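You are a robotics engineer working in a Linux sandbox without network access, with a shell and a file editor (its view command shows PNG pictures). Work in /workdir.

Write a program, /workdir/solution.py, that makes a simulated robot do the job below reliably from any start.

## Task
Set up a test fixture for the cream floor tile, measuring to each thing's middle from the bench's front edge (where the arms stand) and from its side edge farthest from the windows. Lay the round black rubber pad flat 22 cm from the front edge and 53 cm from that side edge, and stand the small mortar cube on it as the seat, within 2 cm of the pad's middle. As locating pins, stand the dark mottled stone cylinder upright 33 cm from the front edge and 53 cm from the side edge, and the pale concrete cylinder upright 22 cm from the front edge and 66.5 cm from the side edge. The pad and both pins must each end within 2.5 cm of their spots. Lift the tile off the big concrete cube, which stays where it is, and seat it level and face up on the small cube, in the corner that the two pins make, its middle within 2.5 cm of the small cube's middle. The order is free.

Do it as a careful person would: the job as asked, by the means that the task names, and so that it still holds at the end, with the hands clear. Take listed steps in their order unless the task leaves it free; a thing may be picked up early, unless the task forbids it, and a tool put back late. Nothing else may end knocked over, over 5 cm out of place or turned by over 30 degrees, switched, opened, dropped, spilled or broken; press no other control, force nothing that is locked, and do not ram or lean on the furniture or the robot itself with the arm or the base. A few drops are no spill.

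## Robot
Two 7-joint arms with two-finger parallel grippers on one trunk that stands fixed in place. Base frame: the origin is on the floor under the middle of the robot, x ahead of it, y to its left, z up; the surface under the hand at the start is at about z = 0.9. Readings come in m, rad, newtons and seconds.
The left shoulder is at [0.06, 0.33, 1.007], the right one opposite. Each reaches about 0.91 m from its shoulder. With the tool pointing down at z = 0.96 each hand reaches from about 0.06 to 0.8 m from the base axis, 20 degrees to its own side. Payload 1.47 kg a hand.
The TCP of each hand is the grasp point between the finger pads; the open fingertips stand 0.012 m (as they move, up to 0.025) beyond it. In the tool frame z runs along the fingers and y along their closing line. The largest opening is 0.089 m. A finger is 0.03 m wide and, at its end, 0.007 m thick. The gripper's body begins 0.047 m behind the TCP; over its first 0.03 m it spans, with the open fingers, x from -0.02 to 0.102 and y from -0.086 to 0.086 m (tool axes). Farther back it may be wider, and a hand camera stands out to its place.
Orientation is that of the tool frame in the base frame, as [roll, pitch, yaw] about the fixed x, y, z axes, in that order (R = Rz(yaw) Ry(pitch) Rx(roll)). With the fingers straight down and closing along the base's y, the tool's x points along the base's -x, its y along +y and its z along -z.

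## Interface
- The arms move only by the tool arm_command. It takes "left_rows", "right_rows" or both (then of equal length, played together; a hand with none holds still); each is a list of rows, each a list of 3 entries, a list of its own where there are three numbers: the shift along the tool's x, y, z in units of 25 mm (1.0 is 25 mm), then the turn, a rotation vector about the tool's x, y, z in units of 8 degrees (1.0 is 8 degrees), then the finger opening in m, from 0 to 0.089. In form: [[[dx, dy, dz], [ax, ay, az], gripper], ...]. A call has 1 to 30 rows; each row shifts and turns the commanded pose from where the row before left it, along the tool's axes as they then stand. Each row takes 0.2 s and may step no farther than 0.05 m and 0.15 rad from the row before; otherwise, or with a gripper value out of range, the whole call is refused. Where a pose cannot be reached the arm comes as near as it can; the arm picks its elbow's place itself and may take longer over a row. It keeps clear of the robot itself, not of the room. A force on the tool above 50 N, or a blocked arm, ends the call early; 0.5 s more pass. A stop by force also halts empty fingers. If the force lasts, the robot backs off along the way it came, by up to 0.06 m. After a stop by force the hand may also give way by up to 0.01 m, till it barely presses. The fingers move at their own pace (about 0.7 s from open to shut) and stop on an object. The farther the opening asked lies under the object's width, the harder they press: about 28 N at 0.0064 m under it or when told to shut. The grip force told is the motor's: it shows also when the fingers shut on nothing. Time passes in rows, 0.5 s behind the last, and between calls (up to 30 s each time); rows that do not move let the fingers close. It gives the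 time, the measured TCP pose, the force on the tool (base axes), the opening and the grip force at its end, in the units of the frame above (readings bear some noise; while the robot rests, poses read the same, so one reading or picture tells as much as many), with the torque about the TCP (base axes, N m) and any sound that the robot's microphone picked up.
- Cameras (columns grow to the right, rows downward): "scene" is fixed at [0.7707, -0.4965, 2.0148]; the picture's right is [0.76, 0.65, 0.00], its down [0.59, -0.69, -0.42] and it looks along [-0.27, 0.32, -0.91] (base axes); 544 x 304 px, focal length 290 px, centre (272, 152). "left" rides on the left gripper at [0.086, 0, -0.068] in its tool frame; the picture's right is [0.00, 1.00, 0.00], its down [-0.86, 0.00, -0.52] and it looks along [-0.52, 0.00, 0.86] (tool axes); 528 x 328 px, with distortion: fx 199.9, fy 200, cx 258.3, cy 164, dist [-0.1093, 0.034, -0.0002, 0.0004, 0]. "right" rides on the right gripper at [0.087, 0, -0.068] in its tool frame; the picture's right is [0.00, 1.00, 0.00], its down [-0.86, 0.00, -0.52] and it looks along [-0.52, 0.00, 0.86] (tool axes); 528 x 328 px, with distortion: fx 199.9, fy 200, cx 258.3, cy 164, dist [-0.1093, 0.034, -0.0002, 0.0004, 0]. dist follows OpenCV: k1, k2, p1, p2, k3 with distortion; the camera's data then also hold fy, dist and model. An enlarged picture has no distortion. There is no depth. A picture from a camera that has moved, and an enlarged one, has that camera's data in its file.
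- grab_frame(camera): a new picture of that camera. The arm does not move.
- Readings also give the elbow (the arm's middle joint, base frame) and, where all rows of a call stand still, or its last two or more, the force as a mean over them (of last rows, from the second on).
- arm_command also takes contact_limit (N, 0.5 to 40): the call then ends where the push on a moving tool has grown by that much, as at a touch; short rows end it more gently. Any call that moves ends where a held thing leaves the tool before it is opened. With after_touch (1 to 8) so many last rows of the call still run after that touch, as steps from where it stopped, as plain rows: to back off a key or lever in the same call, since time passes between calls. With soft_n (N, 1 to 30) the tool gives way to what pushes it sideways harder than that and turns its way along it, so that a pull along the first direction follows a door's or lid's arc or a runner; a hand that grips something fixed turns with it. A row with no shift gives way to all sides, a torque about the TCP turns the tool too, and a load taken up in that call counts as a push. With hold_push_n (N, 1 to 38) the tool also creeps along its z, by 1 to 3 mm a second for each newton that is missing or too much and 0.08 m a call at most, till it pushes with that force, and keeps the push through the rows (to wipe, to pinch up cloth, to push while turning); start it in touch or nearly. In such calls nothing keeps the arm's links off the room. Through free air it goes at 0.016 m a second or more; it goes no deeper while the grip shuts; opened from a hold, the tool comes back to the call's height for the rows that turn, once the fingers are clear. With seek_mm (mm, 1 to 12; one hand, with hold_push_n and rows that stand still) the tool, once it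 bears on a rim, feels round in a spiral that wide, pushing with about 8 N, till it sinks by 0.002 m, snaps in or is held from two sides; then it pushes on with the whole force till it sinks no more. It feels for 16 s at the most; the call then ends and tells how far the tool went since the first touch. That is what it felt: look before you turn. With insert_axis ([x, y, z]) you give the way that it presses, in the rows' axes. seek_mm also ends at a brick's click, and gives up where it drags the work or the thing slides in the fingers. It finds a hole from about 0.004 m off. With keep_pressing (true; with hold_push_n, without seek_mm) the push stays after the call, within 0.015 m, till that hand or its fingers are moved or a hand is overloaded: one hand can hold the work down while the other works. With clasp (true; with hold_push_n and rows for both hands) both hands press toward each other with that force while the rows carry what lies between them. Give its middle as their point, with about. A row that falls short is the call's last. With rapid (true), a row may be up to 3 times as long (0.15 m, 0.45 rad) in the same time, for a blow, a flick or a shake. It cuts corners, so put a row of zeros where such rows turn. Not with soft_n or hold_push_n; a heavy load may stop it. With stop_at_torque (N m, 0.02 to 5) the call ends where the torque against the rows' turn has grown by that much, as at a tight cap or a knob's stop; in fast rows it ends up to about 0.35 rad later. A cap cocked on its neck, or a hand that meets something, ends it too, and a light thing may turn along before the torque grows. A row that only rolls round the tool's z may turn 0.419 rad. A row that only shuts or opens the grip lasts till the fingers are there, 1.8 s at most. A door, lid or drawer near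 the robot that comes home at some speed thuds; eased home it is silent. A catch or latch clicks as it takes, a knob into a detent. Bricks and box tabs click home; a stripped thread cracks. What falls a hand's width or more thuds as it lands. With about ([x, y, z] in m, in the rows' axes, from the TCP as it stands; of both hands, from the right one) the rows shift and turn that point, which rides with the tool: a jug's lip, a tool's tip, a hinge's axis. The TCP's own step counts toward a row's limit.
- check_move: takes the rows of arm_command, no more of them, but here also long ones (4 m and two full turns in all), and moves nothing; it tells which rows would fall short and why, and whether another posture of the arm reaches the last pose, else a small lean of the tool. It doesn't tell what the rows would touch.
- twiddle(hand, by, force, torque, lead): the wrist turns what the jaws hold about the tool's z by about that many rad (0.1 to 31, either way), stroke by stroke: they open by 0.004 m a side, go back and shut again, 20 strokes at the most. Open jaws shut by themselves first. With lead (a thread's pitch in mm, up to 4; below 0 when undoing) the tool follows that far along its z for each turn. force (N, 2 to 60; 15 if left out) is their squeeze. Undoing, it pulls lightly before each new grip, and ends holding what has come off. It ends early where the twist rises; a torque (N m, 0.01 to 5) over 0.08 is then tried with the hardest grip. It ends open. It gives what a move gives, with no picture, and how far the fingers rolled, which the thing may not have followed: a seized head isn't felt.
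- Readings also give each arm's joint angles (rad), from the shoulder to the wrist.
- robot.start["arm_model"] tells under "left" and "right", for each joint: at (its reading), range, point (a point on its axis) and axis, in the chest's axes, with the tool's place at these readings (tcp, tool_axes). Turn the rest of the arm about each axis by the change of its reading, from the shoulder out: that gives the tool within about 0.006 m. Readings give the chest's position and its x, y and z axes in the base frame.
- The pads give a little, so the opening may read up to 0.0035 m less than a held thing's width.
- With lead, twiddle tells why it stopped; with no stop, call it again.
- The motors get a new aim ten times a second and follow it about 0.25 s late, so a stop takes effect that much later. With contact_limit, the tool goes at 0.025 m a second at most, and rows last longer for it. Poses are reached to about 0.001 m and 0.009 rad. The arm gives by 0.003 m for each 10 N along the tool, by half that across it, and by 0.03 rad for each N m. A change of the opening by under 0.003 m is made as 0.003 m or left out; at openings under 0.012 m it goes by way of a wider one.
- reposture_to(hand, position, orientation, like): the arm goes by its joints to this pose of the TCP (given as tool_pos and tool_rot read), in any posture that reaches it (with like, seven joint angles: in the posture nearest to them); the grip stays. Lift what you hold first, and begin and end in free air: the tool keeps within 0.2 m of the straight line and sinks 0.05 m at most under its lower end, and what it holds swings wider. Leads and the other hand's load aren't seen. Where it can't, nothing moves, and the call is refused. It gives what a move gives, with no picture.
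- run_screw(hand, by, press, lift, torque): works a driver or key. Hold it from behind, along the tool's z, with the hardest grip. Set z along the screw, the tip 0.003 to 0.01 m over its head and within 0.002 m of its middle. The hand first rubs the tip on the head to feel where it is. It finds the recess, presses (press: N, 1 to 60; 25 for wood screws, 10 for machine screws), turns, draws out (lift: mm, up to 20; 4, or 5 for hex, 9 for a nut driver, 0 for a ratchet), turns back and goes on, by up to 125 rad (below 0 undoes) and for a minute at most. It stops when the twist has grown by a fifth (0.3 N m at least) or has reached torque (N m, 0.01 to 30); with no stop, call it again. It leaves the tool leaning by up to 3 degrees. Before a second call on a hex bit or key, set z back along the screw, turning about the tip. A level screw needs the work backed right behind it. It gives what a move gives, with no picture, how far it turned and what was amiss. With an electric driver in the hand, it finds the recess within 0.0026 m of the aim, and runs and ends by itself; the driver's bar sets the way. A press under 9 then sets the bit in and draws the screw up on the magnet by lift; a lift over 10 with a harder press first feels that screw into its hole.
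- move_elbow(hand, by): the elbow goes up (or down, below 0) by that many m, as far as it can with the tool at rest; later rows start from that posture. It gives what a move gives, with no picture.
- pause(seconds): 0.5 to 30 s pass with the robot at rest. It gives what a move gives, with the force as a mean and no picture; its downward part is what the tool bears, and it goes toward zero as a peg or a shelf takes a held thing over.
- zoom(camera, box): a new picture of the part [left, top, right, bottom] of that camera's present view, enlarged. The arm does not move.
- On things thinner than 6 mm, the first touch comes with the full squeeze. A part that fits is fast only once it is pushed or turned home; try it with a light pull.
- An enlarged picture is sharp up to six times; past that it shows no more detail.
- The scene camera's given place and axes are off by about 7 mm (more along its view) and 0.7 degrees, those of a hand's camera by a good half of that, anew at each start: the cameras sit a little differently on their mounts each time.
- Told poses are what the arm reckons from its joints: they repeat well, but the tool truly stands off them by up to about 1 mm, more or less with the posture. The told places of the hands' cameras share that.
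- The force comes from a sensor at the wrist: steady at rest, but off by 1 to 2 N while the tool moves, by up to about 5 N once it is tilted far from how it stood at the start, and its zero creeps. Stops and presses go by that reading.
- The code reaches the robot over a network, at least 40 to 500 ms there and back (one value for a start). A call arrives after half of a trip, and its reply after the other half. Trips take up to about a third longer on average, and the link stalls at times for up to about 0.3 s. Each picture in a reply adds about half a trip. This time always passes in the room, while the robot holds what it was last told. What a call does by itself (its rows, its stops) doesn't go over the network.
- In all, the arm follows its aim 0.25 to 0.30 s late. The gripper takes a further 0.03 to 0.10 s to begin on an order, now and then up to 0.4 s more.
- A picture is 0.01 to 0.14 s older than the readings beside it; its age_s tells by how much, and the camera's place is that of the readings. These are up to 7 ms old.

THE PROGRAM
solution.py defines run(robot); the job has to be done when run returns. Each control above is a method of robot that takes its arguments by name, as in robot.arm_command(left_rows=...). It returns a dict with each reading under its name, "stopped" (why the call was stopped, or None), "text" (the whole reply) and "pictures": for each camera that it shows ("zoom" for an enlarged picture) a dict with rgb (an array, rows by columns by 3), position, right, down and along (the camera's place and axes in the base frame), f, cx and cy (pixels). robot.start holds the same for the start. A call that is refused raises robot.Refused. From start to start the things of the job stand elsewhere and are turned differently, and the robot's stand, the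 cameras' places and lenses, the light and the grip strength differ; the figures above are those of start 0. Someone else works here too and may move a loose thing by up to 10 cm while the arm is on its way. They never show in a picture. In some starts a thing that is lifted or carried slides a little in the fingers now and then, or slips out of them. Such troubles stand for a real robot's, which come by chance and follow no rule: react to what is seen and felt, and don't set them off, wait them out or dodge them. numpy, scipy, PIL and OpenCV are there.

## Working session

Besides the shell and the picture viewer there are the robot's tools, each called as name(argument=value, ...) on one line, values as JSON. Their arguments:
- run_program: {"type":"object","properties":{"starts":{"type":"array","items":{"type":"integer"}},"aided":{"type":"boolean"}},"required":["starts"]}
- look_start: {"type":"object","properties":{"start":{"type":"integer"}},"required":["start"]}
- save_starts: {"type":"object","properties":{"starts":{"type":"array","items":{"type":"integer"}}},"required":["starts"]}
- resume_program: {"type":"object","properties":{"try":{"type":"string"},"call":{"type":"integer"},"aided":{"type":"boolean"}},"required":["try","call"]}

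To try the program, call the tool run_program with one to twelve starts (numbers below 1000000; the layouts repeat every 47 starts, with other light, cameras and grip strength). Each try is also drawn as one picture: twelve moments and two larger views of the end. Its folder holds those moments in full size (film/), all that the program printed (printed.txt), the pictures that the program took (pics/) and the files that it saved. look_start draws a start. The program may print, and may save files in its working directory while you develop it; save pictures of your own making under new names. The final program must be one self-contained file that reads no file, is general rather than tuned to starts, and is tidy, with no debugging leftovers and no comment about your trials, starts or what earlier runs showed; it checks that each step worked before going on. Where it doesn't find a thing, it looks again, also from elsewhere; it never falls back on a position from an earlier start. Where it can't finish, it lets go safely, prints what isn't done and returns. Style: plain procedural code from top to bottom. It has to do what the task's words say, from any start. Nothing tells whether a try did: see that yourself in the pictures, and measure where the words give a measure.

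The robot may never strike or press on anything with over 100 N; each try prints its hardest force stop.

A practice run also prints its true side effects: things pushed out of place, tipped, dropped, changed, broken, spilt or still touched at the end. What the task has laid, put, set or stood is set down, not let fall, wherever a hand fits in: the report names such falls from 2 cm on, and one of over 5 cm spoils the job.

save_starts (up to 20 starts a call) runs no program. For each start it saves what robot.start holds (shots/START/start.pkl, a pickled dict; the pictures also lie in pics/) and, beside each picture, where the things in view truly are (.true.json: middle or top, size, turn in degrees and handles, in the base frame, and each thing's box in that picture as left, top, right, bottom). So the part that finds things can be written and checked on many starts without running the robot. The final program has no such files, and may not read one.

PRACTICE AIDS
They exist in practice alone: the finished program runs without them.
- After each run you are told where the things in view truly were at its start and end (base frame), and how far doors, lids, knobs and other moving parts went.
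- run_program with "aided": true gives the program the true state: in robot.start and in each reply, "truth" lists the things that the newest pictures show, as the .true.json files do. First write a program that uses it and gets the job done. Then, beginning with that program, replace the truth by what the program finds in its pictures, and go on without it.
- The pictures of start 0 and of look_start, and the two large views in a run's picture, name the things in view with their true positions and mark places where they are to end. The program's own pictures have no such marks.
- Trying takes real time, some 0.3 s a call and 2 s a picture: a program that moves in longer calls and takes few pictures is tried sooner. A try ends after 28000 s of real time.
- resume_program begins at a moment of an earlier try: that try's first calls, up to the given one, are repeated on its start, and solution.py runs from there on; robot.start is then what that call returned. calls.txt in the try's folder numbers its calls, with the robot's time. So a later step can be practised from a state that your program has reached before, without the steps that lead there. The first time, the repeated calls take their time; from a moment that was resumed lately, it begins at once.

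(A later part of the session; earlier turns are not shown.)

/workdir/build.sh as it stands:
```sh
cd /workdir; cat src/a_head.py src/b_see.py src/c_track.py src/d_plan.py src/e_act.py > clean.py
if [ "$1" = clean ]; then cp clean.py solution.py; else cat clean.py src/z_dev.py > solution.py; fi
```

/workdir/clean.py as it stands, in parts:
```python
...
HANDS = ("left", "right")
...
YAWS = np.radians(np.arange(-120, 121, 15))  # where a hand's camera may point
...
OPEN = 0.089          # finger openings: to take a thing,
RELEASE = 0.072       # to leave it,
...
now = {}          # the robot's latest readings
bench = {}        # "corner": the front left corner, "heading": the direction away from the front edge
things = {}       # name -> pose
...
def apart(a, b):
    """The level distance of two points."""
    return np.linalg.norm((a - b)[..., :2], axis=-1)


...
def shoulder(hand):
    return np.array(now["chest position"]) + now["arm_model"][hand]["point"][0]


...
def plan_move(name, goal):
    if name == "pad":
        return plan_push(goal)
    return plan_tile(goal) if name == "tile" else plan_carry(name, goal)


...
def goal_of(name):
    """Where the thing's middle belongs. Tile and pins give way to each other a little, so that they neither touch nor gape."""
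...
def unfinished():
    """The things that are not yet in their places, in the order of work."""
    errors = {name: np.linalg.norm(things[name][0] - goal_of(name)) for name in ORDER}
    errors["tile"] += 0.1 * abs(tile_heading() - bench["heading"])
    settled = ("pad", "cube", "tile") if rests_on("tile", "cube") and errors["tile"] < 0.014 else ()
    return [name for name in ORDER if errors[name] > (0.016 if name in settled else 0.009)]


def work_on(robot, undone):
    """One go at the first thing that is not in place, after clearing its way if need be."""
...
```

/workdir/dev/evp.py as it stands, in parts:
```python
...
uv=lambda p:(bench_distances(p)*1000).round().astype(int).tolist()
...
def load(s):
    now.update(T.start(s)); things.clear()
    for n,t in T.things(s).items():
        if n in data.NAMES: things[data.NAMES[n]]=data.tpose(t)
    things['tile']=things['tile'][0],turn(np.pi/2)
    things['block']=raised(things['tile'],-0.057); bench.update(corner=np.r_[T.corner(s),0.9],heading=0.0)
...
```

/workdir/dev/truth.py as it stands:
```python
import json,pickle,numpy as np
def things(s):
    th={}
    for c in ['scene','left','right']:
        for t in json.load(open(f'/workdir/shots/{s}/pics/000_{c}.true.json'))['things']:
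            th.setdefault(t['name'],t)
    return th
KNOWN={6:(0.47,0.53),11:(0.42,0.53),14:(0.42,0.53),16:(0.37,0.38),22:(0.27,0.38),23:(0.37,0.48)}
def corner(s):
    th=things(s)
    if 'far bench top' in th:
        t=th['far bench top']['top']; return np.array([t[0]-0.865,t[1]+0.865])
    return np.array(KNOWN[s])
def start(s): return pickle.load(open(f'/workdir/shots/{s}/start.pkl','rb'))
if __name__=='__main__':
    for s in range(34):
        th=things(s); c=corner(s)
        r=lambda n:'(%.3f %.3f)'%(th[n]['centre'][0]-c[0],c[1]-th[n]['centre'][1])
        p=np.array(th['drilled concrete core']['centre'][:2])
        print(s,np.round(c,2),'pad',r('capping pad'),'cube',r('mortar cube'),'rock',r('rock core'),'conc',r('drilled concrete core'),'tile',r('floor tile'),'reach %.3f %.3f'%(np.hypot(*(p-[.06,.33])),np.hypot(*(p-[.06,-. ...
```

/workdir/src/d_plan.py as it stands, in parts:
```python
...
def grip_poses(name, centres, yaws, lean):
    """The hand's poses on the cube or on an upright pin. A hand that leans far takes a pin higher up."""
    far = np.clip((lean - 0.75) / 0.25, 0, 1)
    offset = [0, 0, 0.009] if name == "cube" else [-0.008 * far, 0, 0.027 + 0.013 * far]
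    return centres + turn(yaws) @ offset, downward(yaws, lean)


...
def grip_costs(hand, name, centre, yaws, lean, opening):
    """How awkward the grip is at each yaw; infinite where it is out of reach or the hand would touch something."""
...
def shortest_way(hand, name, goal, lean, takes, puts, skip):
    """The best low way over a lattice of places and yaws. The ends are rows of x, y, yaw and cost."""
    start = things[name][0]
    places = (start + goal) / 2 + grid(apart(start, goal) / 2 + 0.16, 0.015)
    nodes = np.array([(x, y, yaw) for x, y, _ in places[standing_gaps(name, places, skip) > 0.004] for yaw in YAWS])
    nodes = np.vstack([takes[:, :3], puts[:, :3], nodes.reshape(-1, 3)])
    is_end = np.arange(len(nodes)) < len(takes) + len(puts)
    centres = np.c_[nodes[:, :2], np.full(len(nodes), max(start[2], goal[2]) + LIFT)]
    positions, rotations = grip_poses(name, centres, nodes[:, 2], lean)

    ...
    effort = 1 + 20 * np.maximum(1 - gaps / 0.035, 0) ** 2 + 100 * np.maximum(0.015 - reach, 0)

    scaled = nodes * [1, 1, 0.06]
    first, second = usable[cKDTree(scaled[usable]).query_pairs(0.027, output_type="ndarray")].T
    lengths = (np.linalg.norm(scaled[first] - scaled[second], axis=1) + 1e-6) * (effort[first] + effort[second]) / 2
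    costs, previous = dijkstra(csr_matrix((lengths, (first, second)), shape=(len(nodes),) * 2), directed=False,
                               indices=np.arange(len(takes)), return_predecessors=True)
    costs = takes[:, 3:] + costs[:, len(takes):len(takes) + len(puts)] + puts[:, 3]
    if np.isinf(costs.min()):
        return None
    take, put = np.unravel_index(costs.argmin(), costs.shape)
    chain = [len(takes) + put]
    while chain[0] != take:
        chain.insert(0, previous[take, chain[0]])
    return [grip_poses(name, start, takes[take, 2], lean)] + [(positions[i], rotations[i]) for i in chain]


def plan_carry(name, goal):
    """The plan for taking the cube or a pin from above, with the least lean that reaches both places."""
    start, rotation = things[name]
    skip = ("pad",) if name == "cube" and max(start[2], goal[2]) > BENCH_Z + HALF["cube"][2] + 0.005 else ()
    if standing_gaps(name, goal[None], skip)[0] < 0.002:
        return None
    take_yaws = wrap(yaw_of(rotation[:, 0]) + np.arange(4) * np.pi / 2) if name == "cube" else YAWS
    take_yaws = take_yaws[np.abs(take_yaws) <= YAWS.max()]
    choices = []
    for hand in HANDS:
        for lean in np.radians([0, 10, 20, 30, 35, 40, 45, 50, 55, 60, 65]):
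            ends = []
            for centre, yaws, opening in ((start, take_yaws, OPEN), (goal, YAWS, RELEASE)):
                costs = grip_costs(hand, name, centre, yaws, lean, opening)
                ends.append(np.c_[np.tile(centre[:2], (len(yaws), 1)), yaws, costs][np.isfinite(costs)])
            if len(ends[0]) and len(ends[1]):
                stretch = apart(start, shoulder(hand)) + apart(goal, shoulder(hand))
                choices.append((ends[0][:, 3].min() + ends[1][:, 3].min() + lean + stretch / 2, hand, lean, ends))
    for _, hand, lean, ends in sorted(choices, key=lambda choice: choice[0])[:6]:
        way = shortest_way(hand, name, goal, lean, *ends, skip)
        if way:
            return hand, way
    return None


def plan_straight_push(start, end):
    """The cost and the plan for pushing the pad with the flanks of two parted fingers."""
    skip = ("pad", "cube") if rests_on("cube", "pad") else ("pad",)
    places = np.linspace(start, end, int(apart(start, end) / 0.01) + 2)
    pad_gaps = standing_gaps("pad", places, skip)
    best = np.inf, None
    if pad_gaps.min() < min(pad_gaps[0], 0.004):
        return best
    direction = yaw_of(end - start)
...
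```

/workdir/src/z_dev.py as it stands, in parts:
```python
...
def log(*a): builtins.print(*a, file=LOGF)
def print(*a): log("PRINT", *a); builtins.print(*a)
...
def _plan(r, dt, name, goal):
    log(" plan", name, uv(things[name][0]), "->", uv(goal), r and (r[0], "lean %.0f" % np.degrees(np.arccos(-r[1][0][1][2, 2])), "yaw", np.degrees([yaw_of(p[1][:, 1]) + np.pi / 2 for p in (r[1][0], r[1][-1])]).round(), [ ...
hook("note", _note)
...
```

```bash
cd /workdir; for r in 014_start15 014_start23 014_start21; do echo "## $r"; grep -B8 -A8 "WEIGHT .* 0.0" runs/$r/log.txt | cut -c1-150 | grep -v "see pad\|see cube\|see tile"; done; awk '/work_on concrete/{f=1} f' runs/014_start21/log.txt | cut -c1-190 | grep -v "      force \|see pad\|see cube\|see stone\|see tile" | head -60
```

```text
## 014_start15
     see stone pin 0.36/1.00 [194, 390] shift 2 ERR [ 3. -3.  0.] next 0.36
     see concrete pin none
      force 0.3
   c25 t48.5 left [191, 387] z77  F [1.2, -2.1, -0.1] o 0.054 24.0 
   c26 t50.1 left [193, 386] z98 err [1. 1. 2.] 0.3 F [1.8, 1.0, 1.0] o 0.054 23.6 
      force -1.1
 WEIGHT stone pin 0.0
   c28 t52.7 left [191, 387] z98 err [-1. -1. 28.] 0.1 F [0.3, 0.4, -3.3] o 0.054 24.2 stopped in row 3 (left hand): the force on the tool changed by 
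   c29 t54.2 left [192, 387] z97  F [0.2, 0.1, -0.3] o 0.0716 0.1 
   c30 t56.5 left [162, 378] z212 err [-1.  1.  0.] 0.1 F [0.2, 0.1, -0.5] o 0.0716 0.1 
  view #13 left c31
     see stone pin 0.71/1.00 [191, 386] shift 5 ERR [ 1. -0.  0.] next 0.71
     see concrete pin none
## 014_start23
  view #13 left c25
     see stone pin 0.42/0.95 [190, 417] shift 2 ERR [-1. -1.  0.] next 0.42
      force 0.4
   c27 t49.3 left [191, 416] z77  F [0.0, -2.1, -0.4] o 0.0536 27.8 
   c28 t51.0 left [193, 415] z97 err [1. 1. 2.] 0.6 F [0.6, 2.4, 2.5] o 0.0536 28.3 
      force -2.3
 WEIGHT stone pin 0.0
   c30 t53.4 left [193, 415] z97 err [ 0.  0. 26.] 0.1 F [0.6, 1.1, -0.1] o 0.0536 27.8 stopped in row 3 (left hand): the force on the tool changed by
   c31 t54.9 left [192, 416] z97  F [0.0, 0.0, -0.3] o 0.072 0.0 
   c32 t57.3 left [166, 400] z212 err [0. 1. 1.] 0.1 F [-0.2, 0.1, -0.4] o 0.072 0.0 
  view #14 left c33
     see stone pin 0.67/1.00 [193, 414] shift 2 ERR [ 2. -1.  0.] next 0.67
   c34 t58.8 left [165, 400] z270 err [-0.  1. -0.] 0.1 F [0.0, 0.0, -0.4] o 0.072 0.0 
## 014_start21
     see stone pin none
     see concrete pin 0.45/0.96 [203, 701] shift 3 ERR [-1. -2.  0.] next 0.45
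      force 0.2
   c236 t472.9 right [205, 700] z77  F [-0.7, 2.3, -0.1] o 0.0536 27.8 
   c237 t474.5 right [207, 700] z97 err [ 1. -0.  2.] 0.3 F [0.8, -0.2, 2.2] o 0.0536 5.7 
      force -2.6
 WEIGHT concrete pin 0.0
   c239 t477.1 right [206, 700] z97 err [ 0.  0. 27.] 0.1 F [-0.1, -0.4, 0.2] o 0.0536 27.9 stopped in row 2 (right hand): the force on the tool chang
   c240 t478.8 right [206, 700] z97  F [-0.5, 0.1, -0.2] o 0.0721 0.1 
   c241 t481.4 right [206, 700] z217 err [-0. -0. -0.] 0.0 F [-0.5, 0.0, -0.2] o 0.0721 0.0 
  view #82 right c242
     see stone pin none
     see concrete pin 0.53/1.00 [207, 700] shift 2 ERR [0. 0. 0.] next 0.53
== work_on concrete pin {'tile': [223, 533], 'block': [142, 869], 'pad': [221, 529], 'stone pin': [332, 530], 'concrete pin': [430, 553], 'cube': [221, 529]}
 plan concrete pin [430, 553] -> [220, 666] ('left', 'lean 50', 'yaw', array([-45., -90.]), [[428, 550], [457, 503], [428, 442], [369, 381], [309, 366], [249, 366], [189, 366], [128, 397], [
 plan concrete pin [430, 553] -> [220, 666] ('left', 'lean 50', 'yaw', array([-45., -90.]), [[428, 550], [457, 503], [428, 442], [369, 381], [309, 366], [249, 366], [189, 366], [128, 397], [
   c153 t317.5 left [363, 486] z160 err [ 1. -1. -0.] 0.3 F [-0.4, 0.7, -0.7] o 0.0887 0.1 
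  view #55 left c154
     see concrete pin 0.60/1.00 [433, 553] shift 3 ERR [ 1. -0.  0.] next 0.60
   c155 t321.8 left [395, 518] z123 err [-0. -0.  1.] 0.3 F [-0.5, -0.1, -0.1] o 0.0887 0.1 
  view #56 left c156
     see concrete pin 0.57/1.00 [433, 553] shift 0 ERR [ 1. -0.  0.] next 0.57
   c157 t326.1 left [427, 550] z83 err [-0.  0. -0.] 0.2 F [-0.6, -0.1, -0.5] o 0.0887 0.0 
  view #57 left c158
     see concrete pin 0.44/1.00 [434, 555] shift 2 ERR [ 2. -2.  0.] next 0.44
   c160 t330.0 left [428, 549] z83  F [-0.9, 2.2, 1.3] o 0.0541 27.8 
   c161 t331.7 left [428, 550] z101 err [-0. -0.  0.] 0.2 F [-0.7, 0.0, -5.4] o 0.0541 28.2 
 WEIGHT concrete pin 5.2
   c164 t336.5 left [428, 532] z101 err [ 0. -0.  0.] 0.4 F [-0.5, -0.5, -5.8] o 0.0541 27.4 
  view #58 scene c166
   c167 t342.1 left [457, 488] z102 err [-0. -0.  0.] 0.4 F [-0.6, -0.5, -5.3] o 0.0541 27.6 
  view #59 left c169
   c170 t347.8 left [428, 441] z102 err [0. 1. 0.] 0.3 F [-0.8, -0.1, -5.5] o 0.0541 27.6 
  view #60 scene c172
   c173 t354.0 left [384, 398] z102 err [-0. -1.  0.] 0.2 F [-1.6, -0.3, -5.6] o 0.0541 27.3 
  view #61 left c175
   c176 t359.9 left [339, 368] z102 err [ 0. -1.  0.] 0.2 F [-0.8, 0.1, -5.6] o 0.0541 27.9 
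  view #62 scene c178
   c179 t365.3 left [295, 366] z102 err [1. 0. 0.] 0.2 F [-0.9, 0.0, -5.5] o 0.0541 28.2 
  view #63 left c181
   c182 t370.9 left [250, 366] z101 err [ 1.  0. -0.] 0.4 F [-1.1, 0.4, -5.7] o 0.0541 27.5 
  view #64 scene c184
   c185 t376.4 left [205, 365] z101 err [0. 0. 0.] 0.3 F [-1.2, 0.2, -5.6] o 0.0541 27.7 
  view #65 left c187
   c188 t382.6 left [158, 367] z101 err [ 0. -1. -0.] 0.5 F [-0.7, -0.4, -5.2] o 0.0541 27.3 
  view #66 scene c190
   c191 t388.8 left [113, 412] z101 err [ 0. -0. -0.] 0.5 F [-0.5, -0.3, -5.5] o 0.0541 28.0 
  view #67 left c193
   c194 t395.0 left [83, 457] z101 err [1. 0. 0.] 0.1 F [-0.8, -0.3, -5.6] o 0.0541 27.6 
  view #68 scene c196
   c197 t400.6 left [83, 501] z102 err [1. 0. 0.] 0.1 F [-0.8, -0.4, -5.5] o 0.0541 28.1 
  view #69 left c199
   c200 t406.8 left [82, 547] z101 err [-0. -0. -0.] 0.1 F [-0.6, -0.5, -5.4] o 0.0541 27.5 
  view #70 scene c202
   c203 t412.0 left [82, 590] z102 err [0. 1. 0.] 0.5 F [-0.7, -0.2, -5.5] o 0.0541 28.3 
  view #71 left c205
   c206 t418.0 left [82, 636] z102 err [-0.  1.  0.] 0.2 F [-0.6, -0.5, -5.5] o 0.0541 27.5 
  view #72 scene c208
   c209 t423.3 left [81, 682] z101 err [-1.  0. -0.] 0.2 F [-0.8, -0.5, -5.5] o 0.0541 27.6 
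  view #73 left c211
   c212 t429.1 left [128, 710] z102 err [-0.  0.  0.] 0.6 F [-1.1, 0.1, -5.5] o 0.0541 27.9 
  view #74 scene c214
   c215 t434.6 left [173, 695] z101 err [ 0.  0. -0.] 0.1 F [-0.8, 0.3, -5.9] o 0.0541 27.8 
  view #75 left c217
   c218 t439.8 left [210, 691] z105 err [-10. -11.   4.] 10.8 F [-1.6, 0.9, -3.7] o 0.0536 27.9 stopped in row 11 (left hand): the force on the tool changed by as much as was asked; the comm
  view #76 scene c220
   c221 t443.6 left [203, 692] z105 err [14.  3.  4.] 2.4 F [-1.8, 1.6, -1.9] o 0.0536 28.1 stopped in row 4 (left hand): the force on the tool changed by as much as was asked; the commanded
   c222 t445.1 left [202, 693] z105 err [-0. -1. 29.] 0.5 F [-1.3, 0.7, -3.2] o 0.0536 27.9 stopped in row 3 (left hand): the force on the tool changed by as much as was asked; the commanded
   c223 t446.7 left [202, 693] z105  F [-1.2, 0.3, -0.5] o 0.0724 0.0 
   c224 t449.1 left [186, 626] z194 err [-1. -0.  1.] 0.1 F [-1.1, 0.3, -0.7] o 0.0724 0.1 
  view #77 left c225
     see concrete pin 0.59/1.00 [205, 700] shift 1 ERR [ 1. -0.  0.] next 0.58
   c226 t451.5 left [186, 626] z269 err [ 0. -0. -0.] 0.2 F [-1.3, 0.1, -0.8] o 0.0721 0.1 
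```

```bash
cd /workdir; for r in runs/01[1-4]_*; do echo -n "$r: "; awk '/WEIGHT tile/{f=1} /o 0.02[0-9]* 0\./{f=0} f' $r/log.txt | grep " c[0-9]* t" | sed 's/.* o \(0\.[0-9]*\) \([0-9.]*\).*/\1:\2/' | tr '\n' ' '; awk '/WEIGHT tile/{f=1} /o 0.02[0-9]* 0\./{f=0} f' $r/log.txt | grep "see tile" | sed 's/.*shift/shift/; s/next.*//' | tr '\n' ' '; echo; done
```

```text
runs/011_start0: 0.014:27.5 0.014:27.9 0.014:28.2 0.014:28.1 0.014:27.4 0.014:27.2 0.0356:0.0 0.0348:0.2 0.0356:0.1 0.0356:0.2 0.0883:0.1 0.0883:0.1 0.0883:0.0 0.0883:0.0 0.0537:27.6 0.0537:27.9 0.0537:28.4 0.0537:27.8 0.0537:28.4 0.0537:28.1 0.0537:27.4 0.0537:28.0 0.0537:27.9 0.0537:27.8 0.0537:27.7 0.0537:28.8 0.0537:28.1 0.0721:0.2 0.0721:0.0 0.0721:0.1 0.0721:0.1 shift 1 ERR [1. 1. 2.]  shift 2 ERR [ 1. -1. -0.]  shift 3 ERR [-2. -1. -0.]       see tile none      see tile none shift 2 ERR [-1. -1. -0.]       see tile none shift 2 ERR [-1.  0. -0.]       see tile none shift 3 ERR [-2.  0. -0.]       see tile none shift 2 ERR [-1.  0. -0.]       see tile none shift 3 ERR [-2.  0. -0.]  shift 72 ERR [ 22. -71.  37.]  shift 1 ERR [ 1. -1. -0.]  shift 3 ERR [-2.  1. -0.]  
runs/011_start16: 0.0139:22.0 0.0139:21.8 0.0139:22.0 0.0139:22.5 0.0139:21.8 0.0357:0.1 0.0347:0.0 0.036:0.1 0.036:0.2 0.0884:0.0 0.0884:0.0 0.0887:0.1 0.0884:0.2 0.0884:0.0 0.0884:0.1 0.0884:0.0 0.0537:21.8 0.0537:21.8 0.0537:21.3 0.0537:22.5 0.0537:21.7 0.0537:21.4 0.0537:21.7 0.0537:22.1 0.0537:22.2 0.0544:0.0 0.0537:21.6 0.0724:0.1 0.0724:0.1 0.0724:0.1 0.0724:0.1 0.0887:0.0 0.0887:0.0 0.0887:0.1 0.0537:21.8 0.0537:22.1 0.0537:21.8 0.0537:22.1 0.0537:21.7 0.0724:0.0 0.0724:0.1 0.0724:0.0 0.0724:0.1 shift 6 ERR [2. 0. 1.]  shift 0 ERR [ 1. -0. -0.]  shift 2 ERR [-0. -0. -0.]  shift 39 ERR [-1. 38. -0.]  shift 128 ERR [127.  21.  37.]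       see tile none shift 65 ERR [16. 63. 37.]  shift 40 ERR [-1. 39. -0.]  shift 128 ERR [128.  21.  37.]       see tile none shift 3 ERR [ 2.  3. -0.]       see tile none      see tile none      see tile none shift 33 ERR [31. 15. 37.]       see tile none shift 50 ERR [-45. -19.  37.]  shift 4 ERR [-2.  3. -0.]  shift 1 ERR [ 0. -0. -0.]  shift 35 ERR [-22. -27.  -0.]       see tile none      see tile none shift 2 ERR [-1. -1. -0.]       see tile none shift 95 ERR [-38. -87.  37.]  shift 2 ERR [-0.  1. -0.]  
runs/011_start28: 0.0139:27.9 0.0139:27.7 0.0139:28.0 0.0139:27.8 0.0139:28.0 0.0139:27.7 0.0353:0.2 0.0348:0.1 0.0355:0.1 0.0355:0.1 0.0888:0.0 0.0888:0.1 0.0888:0.1 0.0535:28.2 0.0535:27.8 0.0535:28.3 0.0535:27.4 0.0535:27.7 0.0535:27.8 0.072:0.1 0.072:0.0 0.072:0.0 0.072:0.0 shift 1 ERR [ 1. -0.  1.]  shift 1 ERR [ 1. -0. -0.]  shift 1 ERR [-0. -1. -0.]  shift 35 ERR [-25. -24.  -0.]       see tile none      see tile none      see tile none shift 2 ERR [-0. -1. -0.]       see tile none shift 132 ERR [ -50. -122.   37.]  shift 1 ERR [-0. -1. -0.]  
runs/012_start1: 0.014:28.1 0.014:28.1 0.014:28.0 0.014:28.0 0.014:27.9 shift 2 ERR [1. 0. 1.]  
runs/012_start10: 0.0141:28.3 0.0141:27.8 0.0141:28.3 0.0141:27.7 0.0141:28.1 shift 1 ERR [ 1. -0.  0.]  
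runs/012_start11: 
runs/012_start2: 0.014:28.0 0.014:27.5 0.014:27.8 0.014:27.7 0.014:27.9 shift 0 ERR [ 2. -1.  0.]  
runs/012_start3: 0.0141:28.1 0.0141:28.3 0.0141:27.9 0.0141:27.7 0.0141:27.5 shift 3 ERR [1. 0. 1.]  
runs/012_start7: 0.0139:27.7 0.0139:27.7 0.0139:27.9 0.0139:27.7 0.0139:27.9 shift 1 ERR [2. 1. 1.]  
runs/012_start8: 0.0139:24.0 0.0139:23.8 0.0139:24.0 0.0139:24.4 0.0139:24.0 shift 1 ERR [ 3. -1.  1.]  
runs/012_start9: 0.0139:22.1 0.0139:22.0 0.0139:21.6 0.0139:22.0 0.0139:21.8 shift 2 ERR [ 1. -2.  1.]  
runs/013_start11: 0.014:25.9 0.014:25.7 0.014:25.5 0.014:26.1 0.014:26.0 shift 1 ERR [ 0. -1.  1.]  
runs/013_start12: 0.014:21.0 0.014:20.6 0.014:20.5 0.014:20.7 0.014:20.9 shift 1 ERR [ 2. -1.  1.]  
runs/013_start13: 0.0139:20.7 0.0139:20.7 0.0139:20.7 0.0139:21.3 0.0139:20.8 shift 2 ERR [ 1. -1.  1.]  
runs/013_start14: 0.014:27.8 0.014:28.0 0.014:28.1 0.014:28.1 0.014:28.1 shift 1 ERR [-1.  1.  1.]  
runs/013_start25: 0.014:26.2 0.014:25.6 0.014:26.2 0.014:25.7 0.014:25.6 shift 0 ERR [1. 1. 2.]  
runs/013_start4: 0.0139:27.4 0.0139:28.1 0.0139:27.7 0.0139:28.0 0.0139:28.1 shift 2 ERR [3. 1. 1.]  
runs/013_start5: 0.0141:27.8 0.0141:28.0 0.0141:27.7 0.0141:27.7 0.0141:28.1 shift 2 ERR [2. 0. 1.]  
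runs/013_start6: 0.0139:24.5 0.0139:23.9 0.0139:23.4 0.0139:24.3 0.0139:24.3 shift 5 ERR [1. 1. 2.]  
runs/014_start15: 0.014:24.0 0.014:23.8 0.014:24.2 0.014:23.4 0.014:23.6 shift 2 ERR [ 2. -2.  0.]  
runs/014_start17: 0.014:25.9 0.014:25.5 0.014:25.6 0.014:25.8 0.014:25.5 shift 2 ERR [2. 0. 1.]  
runs/014_start18: 0.014:27.4 0.014:28.4 0.014:28.2 0.014:28.3 0.014:27.8 shift 2 ERR [1. 3. 1.]  
runs/014_start19: 0.014:27.3 0.014:27.7 0.014:28.4 0.014:27.7 0.014:27.8 shift 4 ERR [-0. -1.  1.]  
runs/014_start20: 0.014:27.7 0.014:28.5 0.014:27.9 0.014:28.1 0.014:28.4 shift 3 ERR [1. 0. 0.]  
runs/014_start21: 0.0139:27.9 0.0139:27.7 0.0139:27.4 0.0139:28.0 0.0139:28.2 shift 0 ERR [3. 1. 0.]  
runs/014_start22: 0.014:27.6 0.014:28.4 0.014:28.3 0.014:28.0 0.014:28.0 shift 1 ERR [ 2. -0.  1.]  
runs/014_start23: 0.014:27.6 0.014:27.7 0.014:27.5 0.014:27.8 0.014:28.0 shift 2 ERR [ 1. -2. -0.]  
```

```bash
cd /workdir; cat dev/evp.py; cat dev/fuzz.py; cat dev/show.py | head -40; nproc
```

```text
# offline check of the planner over the known layouts
import sys,time; sys.path.insert(0,'/workdir/dev')
exec(open('/workdir/clean.py').read())
import truth as T, data
np.set_printoptions(precision=3,suppress=True,linewidth=200)
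uv=lambda p:(bench_distances(p)*1000).round().astype(int).tolist()
def bring(robot,name,goal):
    t=time.time(); plan=plan_move(name,goal)
    if plan is None: out.append('%s NONE'%name); return
    hand,way=plan
    if name=='pad':
        d=way[1][0]-way[0][0]; d=d*(1-0.012/np.linalg.norm(d))
        for n in (['cube'] if rests_on('cube','pad') else [])+['pad']: things[n]=things[n][0]+d,things[n][1]
    else: things[name]=goal,things[name][1]
    out.append('%s:%s%.0f%s'%(name.split()[0][:5],hand[0].upper(),np.degrees(np.arccos(-way[0][1][2,2])),'' if apart(things[name][0],goal_of(name))<0.005 else '@%s'%uv(things[name][0])))
def load(s):
    now.update(T.start(s)); things.clear()
    for n,t in T.things(s).items():
        if n in data.NAMES: things[data.NAMES[n]]=data.tpose(t)
    things['tile']=things['tile'][0],turn(np.pi/2)
    things['block']=raised(things['tile'],-0.057); bench.update(corner=np.r_[T.corner(s),0.9],heading=0.0)
if __name__=='__main__':
  for s in range(int(sys.argv[1]),34,int(sys.argv[2])):
    load(s); out=[]; t=time.time()
    try:
        for _ in range(14):
            if not unfinished(): break
            work_on(None,unfinished())
    except Trouble as e: out.append('TROUBLE %s'%e)
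    print(s,T.corner(s).round(2),' '.join(out),unfinished() or '','%.0fs'%(time.time()-t),flush=True)
import sys
args=sys.argv[1:]; sys.argv=['x']
exec(open('/workdir/dev/evp.py').read().split("if __name__")[0])
def shove(rng):
    for _ in range(200):
        left=unfinished()
        if not left: return
        n=left[0] if rng.random()<0.6 else rng.choice(['pad','cube','stone pin','concrete pin'])
        if n=='tile' or (n=='pad' and rests_on('cube','pad')) or (n=='cube' and rests_on('tile','cube')): continue
        a=rng.uniform(0,2*np.pi); p=things[n][0]+rng.uniform(0.03,0.1)*np.array([np.cos(a),np.sin(a),0]); p[2]=BENCH_Z+HALF[n][2]
        if standing_gaps(n,p[None])[0]>0.012 and bench_distances(p).min()>HALF[n][0]+0.01:
            things[n]=p,turn(rng.uniform(-.4,.4))@things[n][1]; out.append('<%s %s>'%(n,uv(p))); return
for seed in range(int(args[0]),int(args[1]),int(args[2])):
    rng=np.random.default_rng(seed); s=seed%34
    load(s); out=[]; t=time.time(); when=set(rng.integers(0,6,2)); bad=False
    try:
        for k in range(20):
            if k in when: shove(rng)
            if not unfinished(): break
            work_on(None,unfinished())
    except Trouble as e: out.append('TROUBLE %s'%e); bad=True
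    bad|=bool(unfinished())
    print('BAD' if bad else 'ok',seed,s,T.corner(s).round(2),' '.join(out),{n:uv(p[0]) for n,p in things.items()} if bad else '','%.0fs'%(time.time()-t),flush=True)
"""usage: show.py run idx idx ... -> /tmp/show.png with truth (green) and known (red) outlines"""
import sys,pickle
sys.path.insert(0,'/workdir/dev')
exec(open('/workdir/src/a_head.py').read()+open('/workdir/src/b_see.py').read())
import data
np.set_printoptions(precision=3,suppress=True,linewidth=200)
def load(run):
    L=pickle.load(open('/workdir/runs/%s/log.pkl'%run,'rb'))
    for e in L:
        e['true']={data.NAMES[t['name']]:data.tpose(t) for t in e.get('truth',[]) if t['name'] in data.NAMES}
        e['picture']=list(e['pictures'].values())[0]; e['kind']=list(e['pictures'])[0]
    return L
def setup(e):
    now.clear(); now.update(e); things.clear(); things.update(e['known']); held.clear(); held.update(e['held'])
    bench.clear(); bench.update(e['bench']); corrections.clear(); corrections.update(e['corrections'])
    return view_of(e['picture'],'scene' if e['kind']=='zoom' else e['kind'])
def draw(img,view,name,pose,col,k=1):
    m,s,a,b,sharp=outline(name); R=pose[1]; c=view['position']-pose[0]
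    fa=((c-m@R.T)*(a@R.T)).sum(1)>0; fb=((c-m@R.T)*(b@R.T)).sum(1)>0
    sh=(fa!=fb)|(fa&sharp)
    u,v,_=project(view,pose[0]+m[sh]@R.T)
    for x,y in zip(u*k,v*k):
        if 0<=x<img.shape[1]-1 and 0<=y<img.shape[0]-1: cv2.circle(img,(int(round(x)),int(round(y))),1,col,-1)
def montage(ims,cols=3,out='/tmp/show.png'):
    cells=[]
    for a in ims:
        im=np.zeros((330,546,3),np.uint8)
        if a.shape[1]>546 or a.shape[0]>330:
            k=min(546/a.shape[1],330/a.shape[0]); a=cv2.resize(a,None,fx=k,fy=k,interpolation=cv2.INTER_AREA)
        im[:a.shape[0],:a.shape[1]]=a[:330,:546]; cells.append(im)
    cols=min(cols,len(cells))
    while len(cells)%cols: cells.append(np.zeros_like(cells[0]))
    cv2.imwrite(out,np.vstack([np.hstack(cells[i:i+cols]) for i in range(0,len(cells),cols)])[...,::-1])
if __name__=='__main__':
    ims=[]
    for a in sys.argv[1:]:
        if 'start' in a: L=load(a); run=a; continue
        e=L[int(a)]; v=setup(e); img=np.ascontiguousarray(v['rgb'].clip(0,255).astype(np.uint8))
        for n,p in e['known'].items(): draw(img,v,n,p,(255,0,0))
        for n,p in e['true'].items(): draw(img,v,n,p,(0,255,0))
2
```

```bash
cd /workdir; python3 dev/evp.py 0 2 > /tmp/evp_old0.txt & cd /workdir; python3 dev/evp.py 1 2 > /tmp/evp_old1.txt; wait; sort -n /tmp/evp_old0.txt /tmp/evp_old1.txt
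```

```text
0 [0.27 0.38] stone:R0 pad:L0@[92, 355] pad:L0 cube:R0 tile:L90 concr:R55  3s
1 [0.37 0.48] stone:L20 pad:L0 cube:L10 tile:L90 concr:R55  2s
2 [0.27 0.38] stone:R0 pad:L0 cube:L10 tile:L90 concr:R30  2s
3 [0.47 0.53] stone:L35 pad:L0@[166, 496] pad:L0 cube:L20 tile:L90 concr:R20  2s
4 [0.32 0.53] stone:L10 pad:L0 cube:L0 tile:L90 concr:R50  2s
5 [0.42 0.53] stone:L30 pad:L0 cube:L10 tile:L90 concr:R20  2s
6 [0.47 0.53] stone:L35 pad:L0 cube:L20 tile:L90 concr:R30  2s
7 [0.37 0.58] stone:L20 pad:L0@[119, 305] pad:L0 cube:L0 tile:L90 concr:R35  3s
8 [0.42 0.53] stone:R30 pad:L0 cube:L10 tile:L90 concr:L30  2s
9 [0.27 0.38] stone:R0 pad:R0 cube:R0 tile:L90 concr:R55  2s
10 [0.32 0.53] stone:R10 pad:L0 cube:L0 tile:L90 concr:R30  2s
11 [0.42 0.53] stone:L30 pad:L0@[182, 498] pad:L0 cube:L10 tile:L90 concr:R30  2s
12 [0.37 0.48] stone:L20 pad:L0@[85, 355] pad:L0 cube:L10 tile:L90 concr:R55  3s
13 [0.42 0.53] stone:L30 pad:L0 cube:L10 tile:L90 concr:R55  2s
14 [0.42 0.53] stone:L30 pad:L0 cube:L10 tile:L90 concr:R10  2s
15 [0.37 0.58] stone:L20 pad:L0 cube:L0 tile:L90 concr:R35  2s
16 [0.37 0.38] stone:R10 pad:L0@[141, 410] pad:L0 cube:R10 tile:L90 concr:R30  2s
17 [0.42 0.48] stone:R20 pad:L0@[85, 271] pad:L0 cube:L10 tile:L90 concr:R20  2s
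18 [0.42 0.48] stone:R20 pad:L0@[137, 428] pad:L0 cube:L10 tile:L90 concr:R55  2s
19 [0.42 0.53] stone:R30 pad:L0 cube:L10 tile:L90 concr:R20  2s
20 [0.42 0.48] stone:R20 pad:L0 cube:L10 tile:L90 concr:R20  2s
21 [0.42 0.53] stone:R30 pad:L0 cube:L10 tile:L90 concr:R45  2s
22 [0.27 0.38] stone:R0 pad:L0@[96, 381] pad:L0 cube:R0 tile:L90 concr:R55  3s
23 [0.37 0.48] stone:L20 pad:L0@[120, 397] pad:L0 cube:L10 tile:L90 concr:R40  2s
24 [0.42 0.53] stone:L30 pad:L0@[132, 458] pad:L0 cube:L10 tile:L90 concr:R30  2s
25 [0.47 0.53] stone:R35 pad:L0@[159, 488] pad:L0 cube:L20 tile:L90 concr:R40  2s
26 [0.32 0.73] stone:L0 pad:L0@[80, 312] pad:L0 cube:L0 tile:L90 concr:L45  3s
27 [0.37 0.58] stone:L20 pad:L0 cube:L0 tile:L90 concr:R20  2s
28 [0.42 0.48] stone:L30 pad:L0 cube:L10 tile:L90 concr:R0  2s
29 [0.47 0.58] stone:L30 pad:L0 cube:L10 tile:L90 concr:L55  1s
30 [0.37 0.58] stone:L20 pad:L0 cube:L0 tile:L90 concr:R30  2s
31 [0.37 0.58] stone:L20 pad:L0 cube:L0 tile:L90 concr:R55  2s
32 [0.37 0.58] stone:L20 pad:L0 cube:L0 tile:L90 concr:R60  2s
33 [0.37 0.53] stone:L20 pad:L0 cube:L0 tile:L90 concr:R55  2s
```

```bash
cd /workdir; cp -r src old/src_v2a; python3 - <<'EOF'
p='src/d_plan.py'
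s=open(p).read()
s=s.replace('''    """The best low way over a lattice of places and yaws. The ends are rows of x, y, yaw and cost."""''','''    """The best low way over a lattice of places and yaws, with its cost. The ends are rows of x, y, yaw and cost."""''')
s=s.replace('''    if np.isinf(costs.min()):
        return None
''','''    if np.isinf(costs.min()):
        return np.inf, None
''')
s=s.replace('''    return [grip_poses(name, start, takes[take, 2], lean)] + [(positions[i], rotations[i]) for i in chain]
''','''    return costs.min(), [grip_poses(name, start, takes[take, 2], lean)] + [(positions[i], rotations[i]) for i in chain]
''')
old=s[s.index("    choices = []\n"):s.index("def plan_straight_push")]
new='''    choices = []
    for hand in HANDS:
        for lean in np.radians([0, 10, 20, 30, 35, 40, 45, 50, 55, 60, 65]):
            ends = []
            for centre, yaws, opening in ((start, take_yaws, OPEN), (goal, YAWS, RELEASE)):
                costs = grip_costs(hand, name, centre, yaws, lean, opening)
                costs += lean / 2 + apart(centre, shoulder(hand)) / 2
                ends.append(np.c_[np.tile(centre[:2], (len(yaws), 1)), yaws, costs][np.isfinite(costs)])
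            if len(ends[0]) and len(ends[1]):
                choices.append((ends[0][:, 3].min() + apart(start, goal) + ends[1][:, 3].min(), hand, lean, ends))
    best_cost, best_plan = np.inf, None
    for least, hand, lean, ends in sorted(choices, key=lambda choice: choice[0])[:8]:
        if least < best_cost:
            cost, way = shortest_way(hand, name, goal, lean, *ends, skip)
            if cost < best_cost:
                best_cost, best_plan = cost, (hand, way)
    return best_plan


'''
s=s.replace(old,new)
s=s.replace('''    """The plan for taking the cube or a pin from above, with the least lean that reaches both places."""''','''    """The plan for taking the cube or a pin from above: the hand and the lean that make the way easiest."""''')
open(p,'w').write(s)
p='dev/evp.py'
s=open(p).read()
s=s.replace("""out.append('%s:%s%.0f%s'%(name.split()[0][:5],hand[0].upper(),np.degrees(np.arccos(-way[0][1][2,2])),""","""out.append('%s:%s%.0f/%.0f%s'%(name.split()[0][:5],hand[0].upper(),np.degrees(np.arccos(np.clip(-way[0][1][2,2],-1,1))),100*sum(apart(a[0],b[0]) for a,b in zip(way,way[1:])),""")
open(p,'w').write(s)
p='src/z_dev.py'
s=open(p).read()
s=s.replace("np.arccos(-r[1][0][1][2, 2])","np.arccos(np.clip(-r[1][0][1][2, 2], -1, 1))")
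open(p,'w').write(s)
EOF
python3 dev/evp.py 0 2 > /tmp/evp_old0.txt & python3 dev/evp.py 1 2 > /tmp/evp_old1.txt; wait; bash build.sh;  python3 dev/evp.py 0 2 > /tmp/evp_new0.txt & python3 dev/evp.py 1 2 > /tmp/evp_new1.txt; wait; paste <(sort -n /tmp/evp_old?.txt | sed 's/pad:[^c]*cube/cube/; s/tile[^ ]* //; s/\[.*\] stone/stone/') <(sort -n /tmp/evp_new?.txt | sed 's/pad:[^c]*cube/cube/; s/tile[^ ]* //; s/.*stone/stone/')
```

```text
0 stone:R0/12 cube:R0/24 concr:R55/46  3s	stone:R0/12 cube:R0/24 concr:R55/46  3s
1 stone:L20/24 cube:L10/29 concr:R55/42  2s	stone:L20/24 cube:L10/29 concr:R55/42  2s
2 stone:R0/17 cube:L10/27 concr:R30/45  2s	stone:R0/17 cube:L10/27 concr:R30/45  2s
3 stone:L35/34 cube:L20/26 concr:R20/23  2s	stone:L35/34 cube:L20/26 concr:R20/23  2s
4 stone:L10/32 cube:L0/26 concr:R50/44  2s	stone:L10/32 cube:L0/26 concr:R45/44  3s
5 stone:L30/24 cube:L10/27 concr:R20/19  2s	stone:L30/24 cube:L10/27 concr:R20/19  2s
6 stone:L35/31 cube:L20/27 concr:R30/27  1s	stone:L35/31 cube:L20/27 concr:R30/27  2s
7 stone:L20/22 cube:L0/27 concr:R35/28  2s	stone:L20/22 cube:L0/27 concr:R35/28  3s
8 stone:R30/32 cube:L10/25 concr:L30/83  2s	stone:R30/32 cube:L10/25 concr:L30/83  4s
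9 stone:R0/17 cube:R0/26 concr:R55/46  2s	stone:R0/17 cube:R0/26 concr:R55/46  2s
10 stone:R10/22 cube:L0/28 concr:R30/39  2s	stone:R10/22 cube:L0/28 concr:R30/39  4s
11 stone:L30/37 cube:L10/25 concr:R30/24  2s	stone:L30/37 cube:L10/25 concr:R30/24  2s
12 stone:L20/37 cube:L10/25 concr:R55/39  3s	stone:L20/37 cube:L10/25 concr:R55/39  4s
13 stone:L30/21 cube:L10/27 concr:R55/35  2s	stone:L30/21 cube:L10/27 concr:R55/35  2s
14 stone:L30/29 cube:L10/28 concr:R10/17  2s	stone:L30/29 cube:L10/28 concr:R10/17  2s
15 stone:L20/20 cube:L0/27 concr:R35/26  2s	stone:L20/20 cube:L0/27 concr:R35/26  3s
16 stone:R10/28 cube:R10/23 concr:R30/48  3s	stone:R10/28 cube:R10/23 concr:R30/48  3s
17 stone:R20/24 cube:L10/27 concr:R20/26  3s	stone:R20/24 cube:L10/27 concr:R20/26  3s
18 stone:R20/28 cube:L10/25 concr:R55/89  2s	stone:R20/28 cube:L10/25 concr:R55/89  3s
19 stone:R30/29 cube:L10/30 concr:R20/18  2s	stone:R30/29 cube:L10/30 concr:R20/18  2s
20 stone:R20/33 cube:L10/25 concr:R20/15  2s	stone:R20/33 cube:L10/25 concr:R20/15  2s
21 stone:R30/27 cube:L10/24 concr:R45/34  2s	stone:R30/27 cube:L10/24 concr:R45/34  2s
22 stone:R0/26 cube:R0/28 concr:R55/49  3s	stone:R0/26 cube:R0/28 concr:R55/49  4s
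23 stone:L20/18 cube:L10/25 concr:R40/34  2s	stone:L20/18 cube:L10/25 concr:R40/34  3s
24 stone:L30/29 cube:L10/23 concr:R30/30  2s	stone:L30/29 cube:L10/23 concr:R30/30  2s
25 stone:R35/26 cube:L20/25 concr:R40/29  2s	stone:R35/26 cube:L20/25 concr:R40/29  2s
26 stone:L0/28 cube:L0/26 concr:L45/44  3s	stone:L0/28 cube:L0/26 concr:L40/44  3s
27 stone:L20/21 cube:L0/26 concr:R20/31  2s	stone:L20/21 cube:L0/26 concr:R20/31  2s
28 stone:L30/32 cube:L10/24 concr:R0/9  2s	stone:L30/32 cube:L10/24 concr:R0/9  2s
29 stone:L30/17 cube:L10/27 concr:L55/86  1s	stone:L30/17 cube:L10/27 concr:L55/86  2s
30 stone:L20/26 cube:L0/28 concr:R30/34  2s	stone:L20/26 cube:L0/28 concr:R30/34  3s
31 stone:L20/27 cube:L0/29 concr:R55/36  2s	stone:L20/27 cube:L0/29 concr:R55/36  2s
32 stone:L20/23 cube:L0/28 concr:R60/39  2s	stone:L20/23 cube:L0/28 concr:R60/39  2s
33 stone:L20/27 cube:L0/27 concr:R55/34  2s	stone:L20/27 cube:L0/27 concr:R55/34  3s
```

```bash
cd /workdir; cat > /tmp/t6.py <<'EOF'
import sys,pickle,time
sys.argv=['x']
exec(open('/workdir/dev/evp.py').read().split("if __name__")[0])
L=pickle.load(open('/workdir/runs/014_start21/log.pkl','rb'))
e=L[54]; now.update(e); things.update(e['known']); bench.update(e['bench'])
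print({n:uv(p[0]) for n,p in things.items()})
_sw=shortest_way
def shortest_way(hand,name,goal,lean,takes,puts,skip):
    r=_sw(hand,name,goal,lean,takes,puts,skip); print(hand,np.degrees(lean).round(),takes[:,3].min().round(2),puts[:,3].min().round(2),r[0], r[1] and 100*sum(apart(a[0],b[0]) for a,b in zip(r[1],r[1][1:]))); return r
p=plan_move('concrete pin',goal_of('concrete pin'))
for s in (8,18,29):
    print(s); load(s); out=[]
    for _ in range(14):
        u=unfinished()
        if u[0]=='concrete pin': break
        shortest_way,keep=_sw,shortest_way
        work_on(None,u); shortest_way=keep
    print(uv(things['concrete pin'][0]))
    plan_move('concrete pin',goal_of('concrete pin'))
EOF
python3 /tmp/t6.py
```

```text
{'tile': [223, 533], 'block': [142, 869], 'pad': [221, 529], 'stone pin': [332, 530], 'concrete pin': [430, 553], 'cube': [221, 529]}
left 50.0 2.15 1.71 5.962708417552205 96.02110554433962
left 55.0 2.02 1.88 5.92847898430815 96.07152699083142
8
[369, 433]
left 30.0 1.05 1.42 3.491357567105598 82.89810886686665
left 35.0 1.18 1.38 3.569194008964899 82.89810886686665
left 40.0 1.24 1.49 3.753541452037484 82.89810886686665
left 45.0 1.22 1.59 3.8894428739803937 82.94704621706936
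left 50.0 1.21 1.71 4.010811838988554 83.03064197831065
right 45.0 1.65 1.39 4.22278406662246 79.53178959457219
right 40.0 1.74 1.38 4.278517919467084 80.26206989754557
left 55.0 1.27 1.88 4.275342004991761 81.588943485801
18
[420, 476]
right 55.0 1.77 1.46 4.590700387495909 88.52994820411318
right 50.0 1.77 1.64 4.716200963912862 86.4107519540453
left 50.0 1.7 1.72 4.6803611243758425 88.27265161903829
left 45.0 1.92 1.61 4.734378927374289 89.07235628154612
right 60.0 1.96 1.64 4.769839893601908 46.10095791271217
left 55.0 1.74 1.89 4.821009733221069 87.27002317914784
left 40.0 2.1 1.6 4.914306238280782 87.78178479263832
29
[445, 426]
left 55.0 1.06 1.9 4.10228602370386 86.21976450100733
left 50.0 1.26 1.72 4.1318617946566985 86.45935314125875
```

```bash
cd /workdir; (timeout 500 python3 dev/fuzz.py 0 140 2 > /tmp/fz0.txt & timeout 500 python3 dev/fuzz.py 1 140 2 > /tmp/fz1.txt; wait); cat /tmp/fz?.txt | cut -c1-3 | sort | uniq -c; grep -h BAD /tmp/fz?.txt | cut -c1-420; python3 -m pyflakes clean.py 2>&1 | head; awk 'length>120{print FILENAME": "FNR": "length}' src/[a-e]_*.py | wc -l
```

```text
      3 BAD
    137 ok 
BAD 60 26 [0.32 0.73] stone:L0/28 <concrete pin [663, 548]> pad:L0/8@[80, 312] pad:L0/27 cube:L0/26 tile:L90/36 TROUBLE there is no free way for the concrete pin {'pad': [220, 530], 'cube': [220, 530], 'stone pin': [330, 530], 'concrete pin': [663, 548], 'tile': [222, 532], 'block': [149, 870]} 15s
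BAD 21 21 [0.42 0.53] stone:R30/27 <cube [299, 253]> pad:L0/34 cube:L10/31 tile:L90/36 <concrete pin [509, 489]> TROUBLE there is no free way for the concrete pin {'pad': [220, 530], 'cube': [220, 530], 'stone pin': [330, 530], 'concrete pin': [509, 489], 'tile': [222, 532], 'block': [144, 870]} 23s
BAD 47 13 [0.42 0.53] <cube [305, 206]> stone:L30/21 pad:L0/36 cube:L10/36 tile:L90/35 <concrete pin [557, 823]> TROUBLE there is no free way for the concrete pin {'pad': [220, 530], 'cube': [220, 530], 'stone pin': [330, 530], 'concrete pin': [557, 823], 'tile': [222, 532], 'block': [190, 870]} 10s
python3.13: No module named pyflakes
30
```

```bash
cd /workdir; awk 'length>120{print FILENAME":"FNR":"length": "$0}' src/[a-e]_*.py
```

```text
src/a_head.py:150:122:     """The thing's middle at these places: on its support if that is there, else on the bench (the tile: on the block)."""
src/a_head.py:259:125:     rows = [[(r.T @ (q - p) / 0.025).tolist(), (Rotation.from_matrix(r.T @ s).as_rotvec(degrees=True) / 8).tolist(), opening]
src/a_head.py:276:122:     """Takes the arm by its joints to the pose, in the posture nearest to the given one. Tells whether there was a way."""
src/b_see.py:79:123:     """A box's or cylinder's edges in short pieces: middle, span, the normals of the two faces, and whether it is sharp."""
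src/b_see.py:109:125:             covered = cv2.fillConvexPoly(np.zeros(depths.shape, np.uint8), cv2.convexHull(np.int32(np.c_[columns, rows])), 1)
src/b_see.py:111:125:             rays = np.c_[columns - view["cx"], rows - view["cy"], np.full(len(rows), view["f"])] @ view["axes"].T / view["f"]
src/b_see.py:121:122:     """For each centre, how well the model's visible edges lie on the picture's, and the share of them that is in view."""
src/b_see.py:179:132:     ground = colours_at(view, depths, around[(bench_distances(around).min(1) > 0) & (apart(around, centre) > HALF[name][0] + 0.04)])
src/b_see.py:194:129:     """Poses within reach of a point that fit the thing's outline and colour, as (score, share in view, pose), the best first."""
src/b_see.py:209:122:     seeds = [best[2:] for best in best_poses(softened(view, 0.67 * step / pixel), depths, model, centres, turn(yaws), 10)]
src/b_see.py:214:128:             score, share, centre, rotation = best_poses(view, depths, model, centre + part * grid(3 * step, step), rotations)[0]
src/b_see.py:223:123:     """The thing's pose, if the view shows it within reach of a point; with plainly, only a clear and full sight counts."""
src/b_see.py:250:125:                      for middle, *rest in edge_pieces(np.array([0.015, 0.0035, 0.012]), False, 0.003) if middle[2] > -0.011])
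src/c_track.py:6:123:     """Tells whether the thing is seen near its last place. Notes its pose from a sharp, steep view, or if it has moved."""
src/c_track.py:49:128:     """Searches the overview's likely places, enlarged, and then with the hands' cameras. Tells whether the first was enough."""
src/c_track.py:58:123:     places = np.array([on_bench(from_front, from_side) for from_front in (0.15, 0.45) for from_side in (0.25, 0.55, 0.85)])
src/d_plan.py:107:127:         path = stacked([backed(way[0], 0.04), backed(way[0], 0.08), way[0], *[(place + offset, rotation) for place in places]])
src/d_plan.py:114:130:                 gap = min(gap, hand_gaps(hand, stacked([(things["pad"][0] + offset, rotation)]), FORK, set(things) - {"cube"})[0])
src/d_plan.py:141:122:     """The left hand's pose on the tile's left edge: level, aimed at its middle, the wrist and camera toward the robot."""
src/d_plan.py:151:122:     way = [take, raised(take, top - take[0][2]), raised(aside, top - put[0][2]), raised(aside, 0.012), raised(put, 0.012)]
src/d_plan.py:152:122:     path = stacked(in_between([raised(backed(take, 0.1), 0.17), backed(take, 0.07), *way, put, backed(put, 0.07)], 0.015))
src/d_plan.py:179:126:     busy = np.vstack([np.linspace(things["block"][0], on_bench(0.2, 0.25), 14), [on_bench(*spot) for spot in SPOTS.values()]])
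src/e_act.py:6:127:     """Brings a hand to the thing in stages, looking at each. Gives the plan, or None if the scene has to be gone over anew."""
src/e_act.py:14:125:             touched = distance < 0.12 and move(robot, hand, [backed(way[0], distance)], opening, step=0.005, contact_limit=5)
src/e_act.py:70:123:     """Follows the way in short stretches. Ends where the weight is gone, or goes back to a free place if things change."""
src/e_act.py:117:128:             planned[name] = things[name] = planned[name][0] + (apart(tool(hand)[0], start[0]) - 0.012) * ahead, planned[name][1]
src/e_act.py:128:126:     """Slides the left hand's fingers round the tile's edge. Gives the plan, or None if the scene has to be gone over anew."""
src/e_act.py:171:128:         touched = move(robot, "left", [aimed(robot, goal, pose) if pose is way[-1] else pose], 0.0, step=0.005, contact_limit=6)
src/e_act.py:179:122:     """Takes the tile by its overhanging left edge and lays it level with its middle at the goal, or else puts it back."""
src/e_act.py:218:127:     """Where the thing's middle belongs. Tile and pins give way to each other a little, so that they neither touch nor gape."""
```

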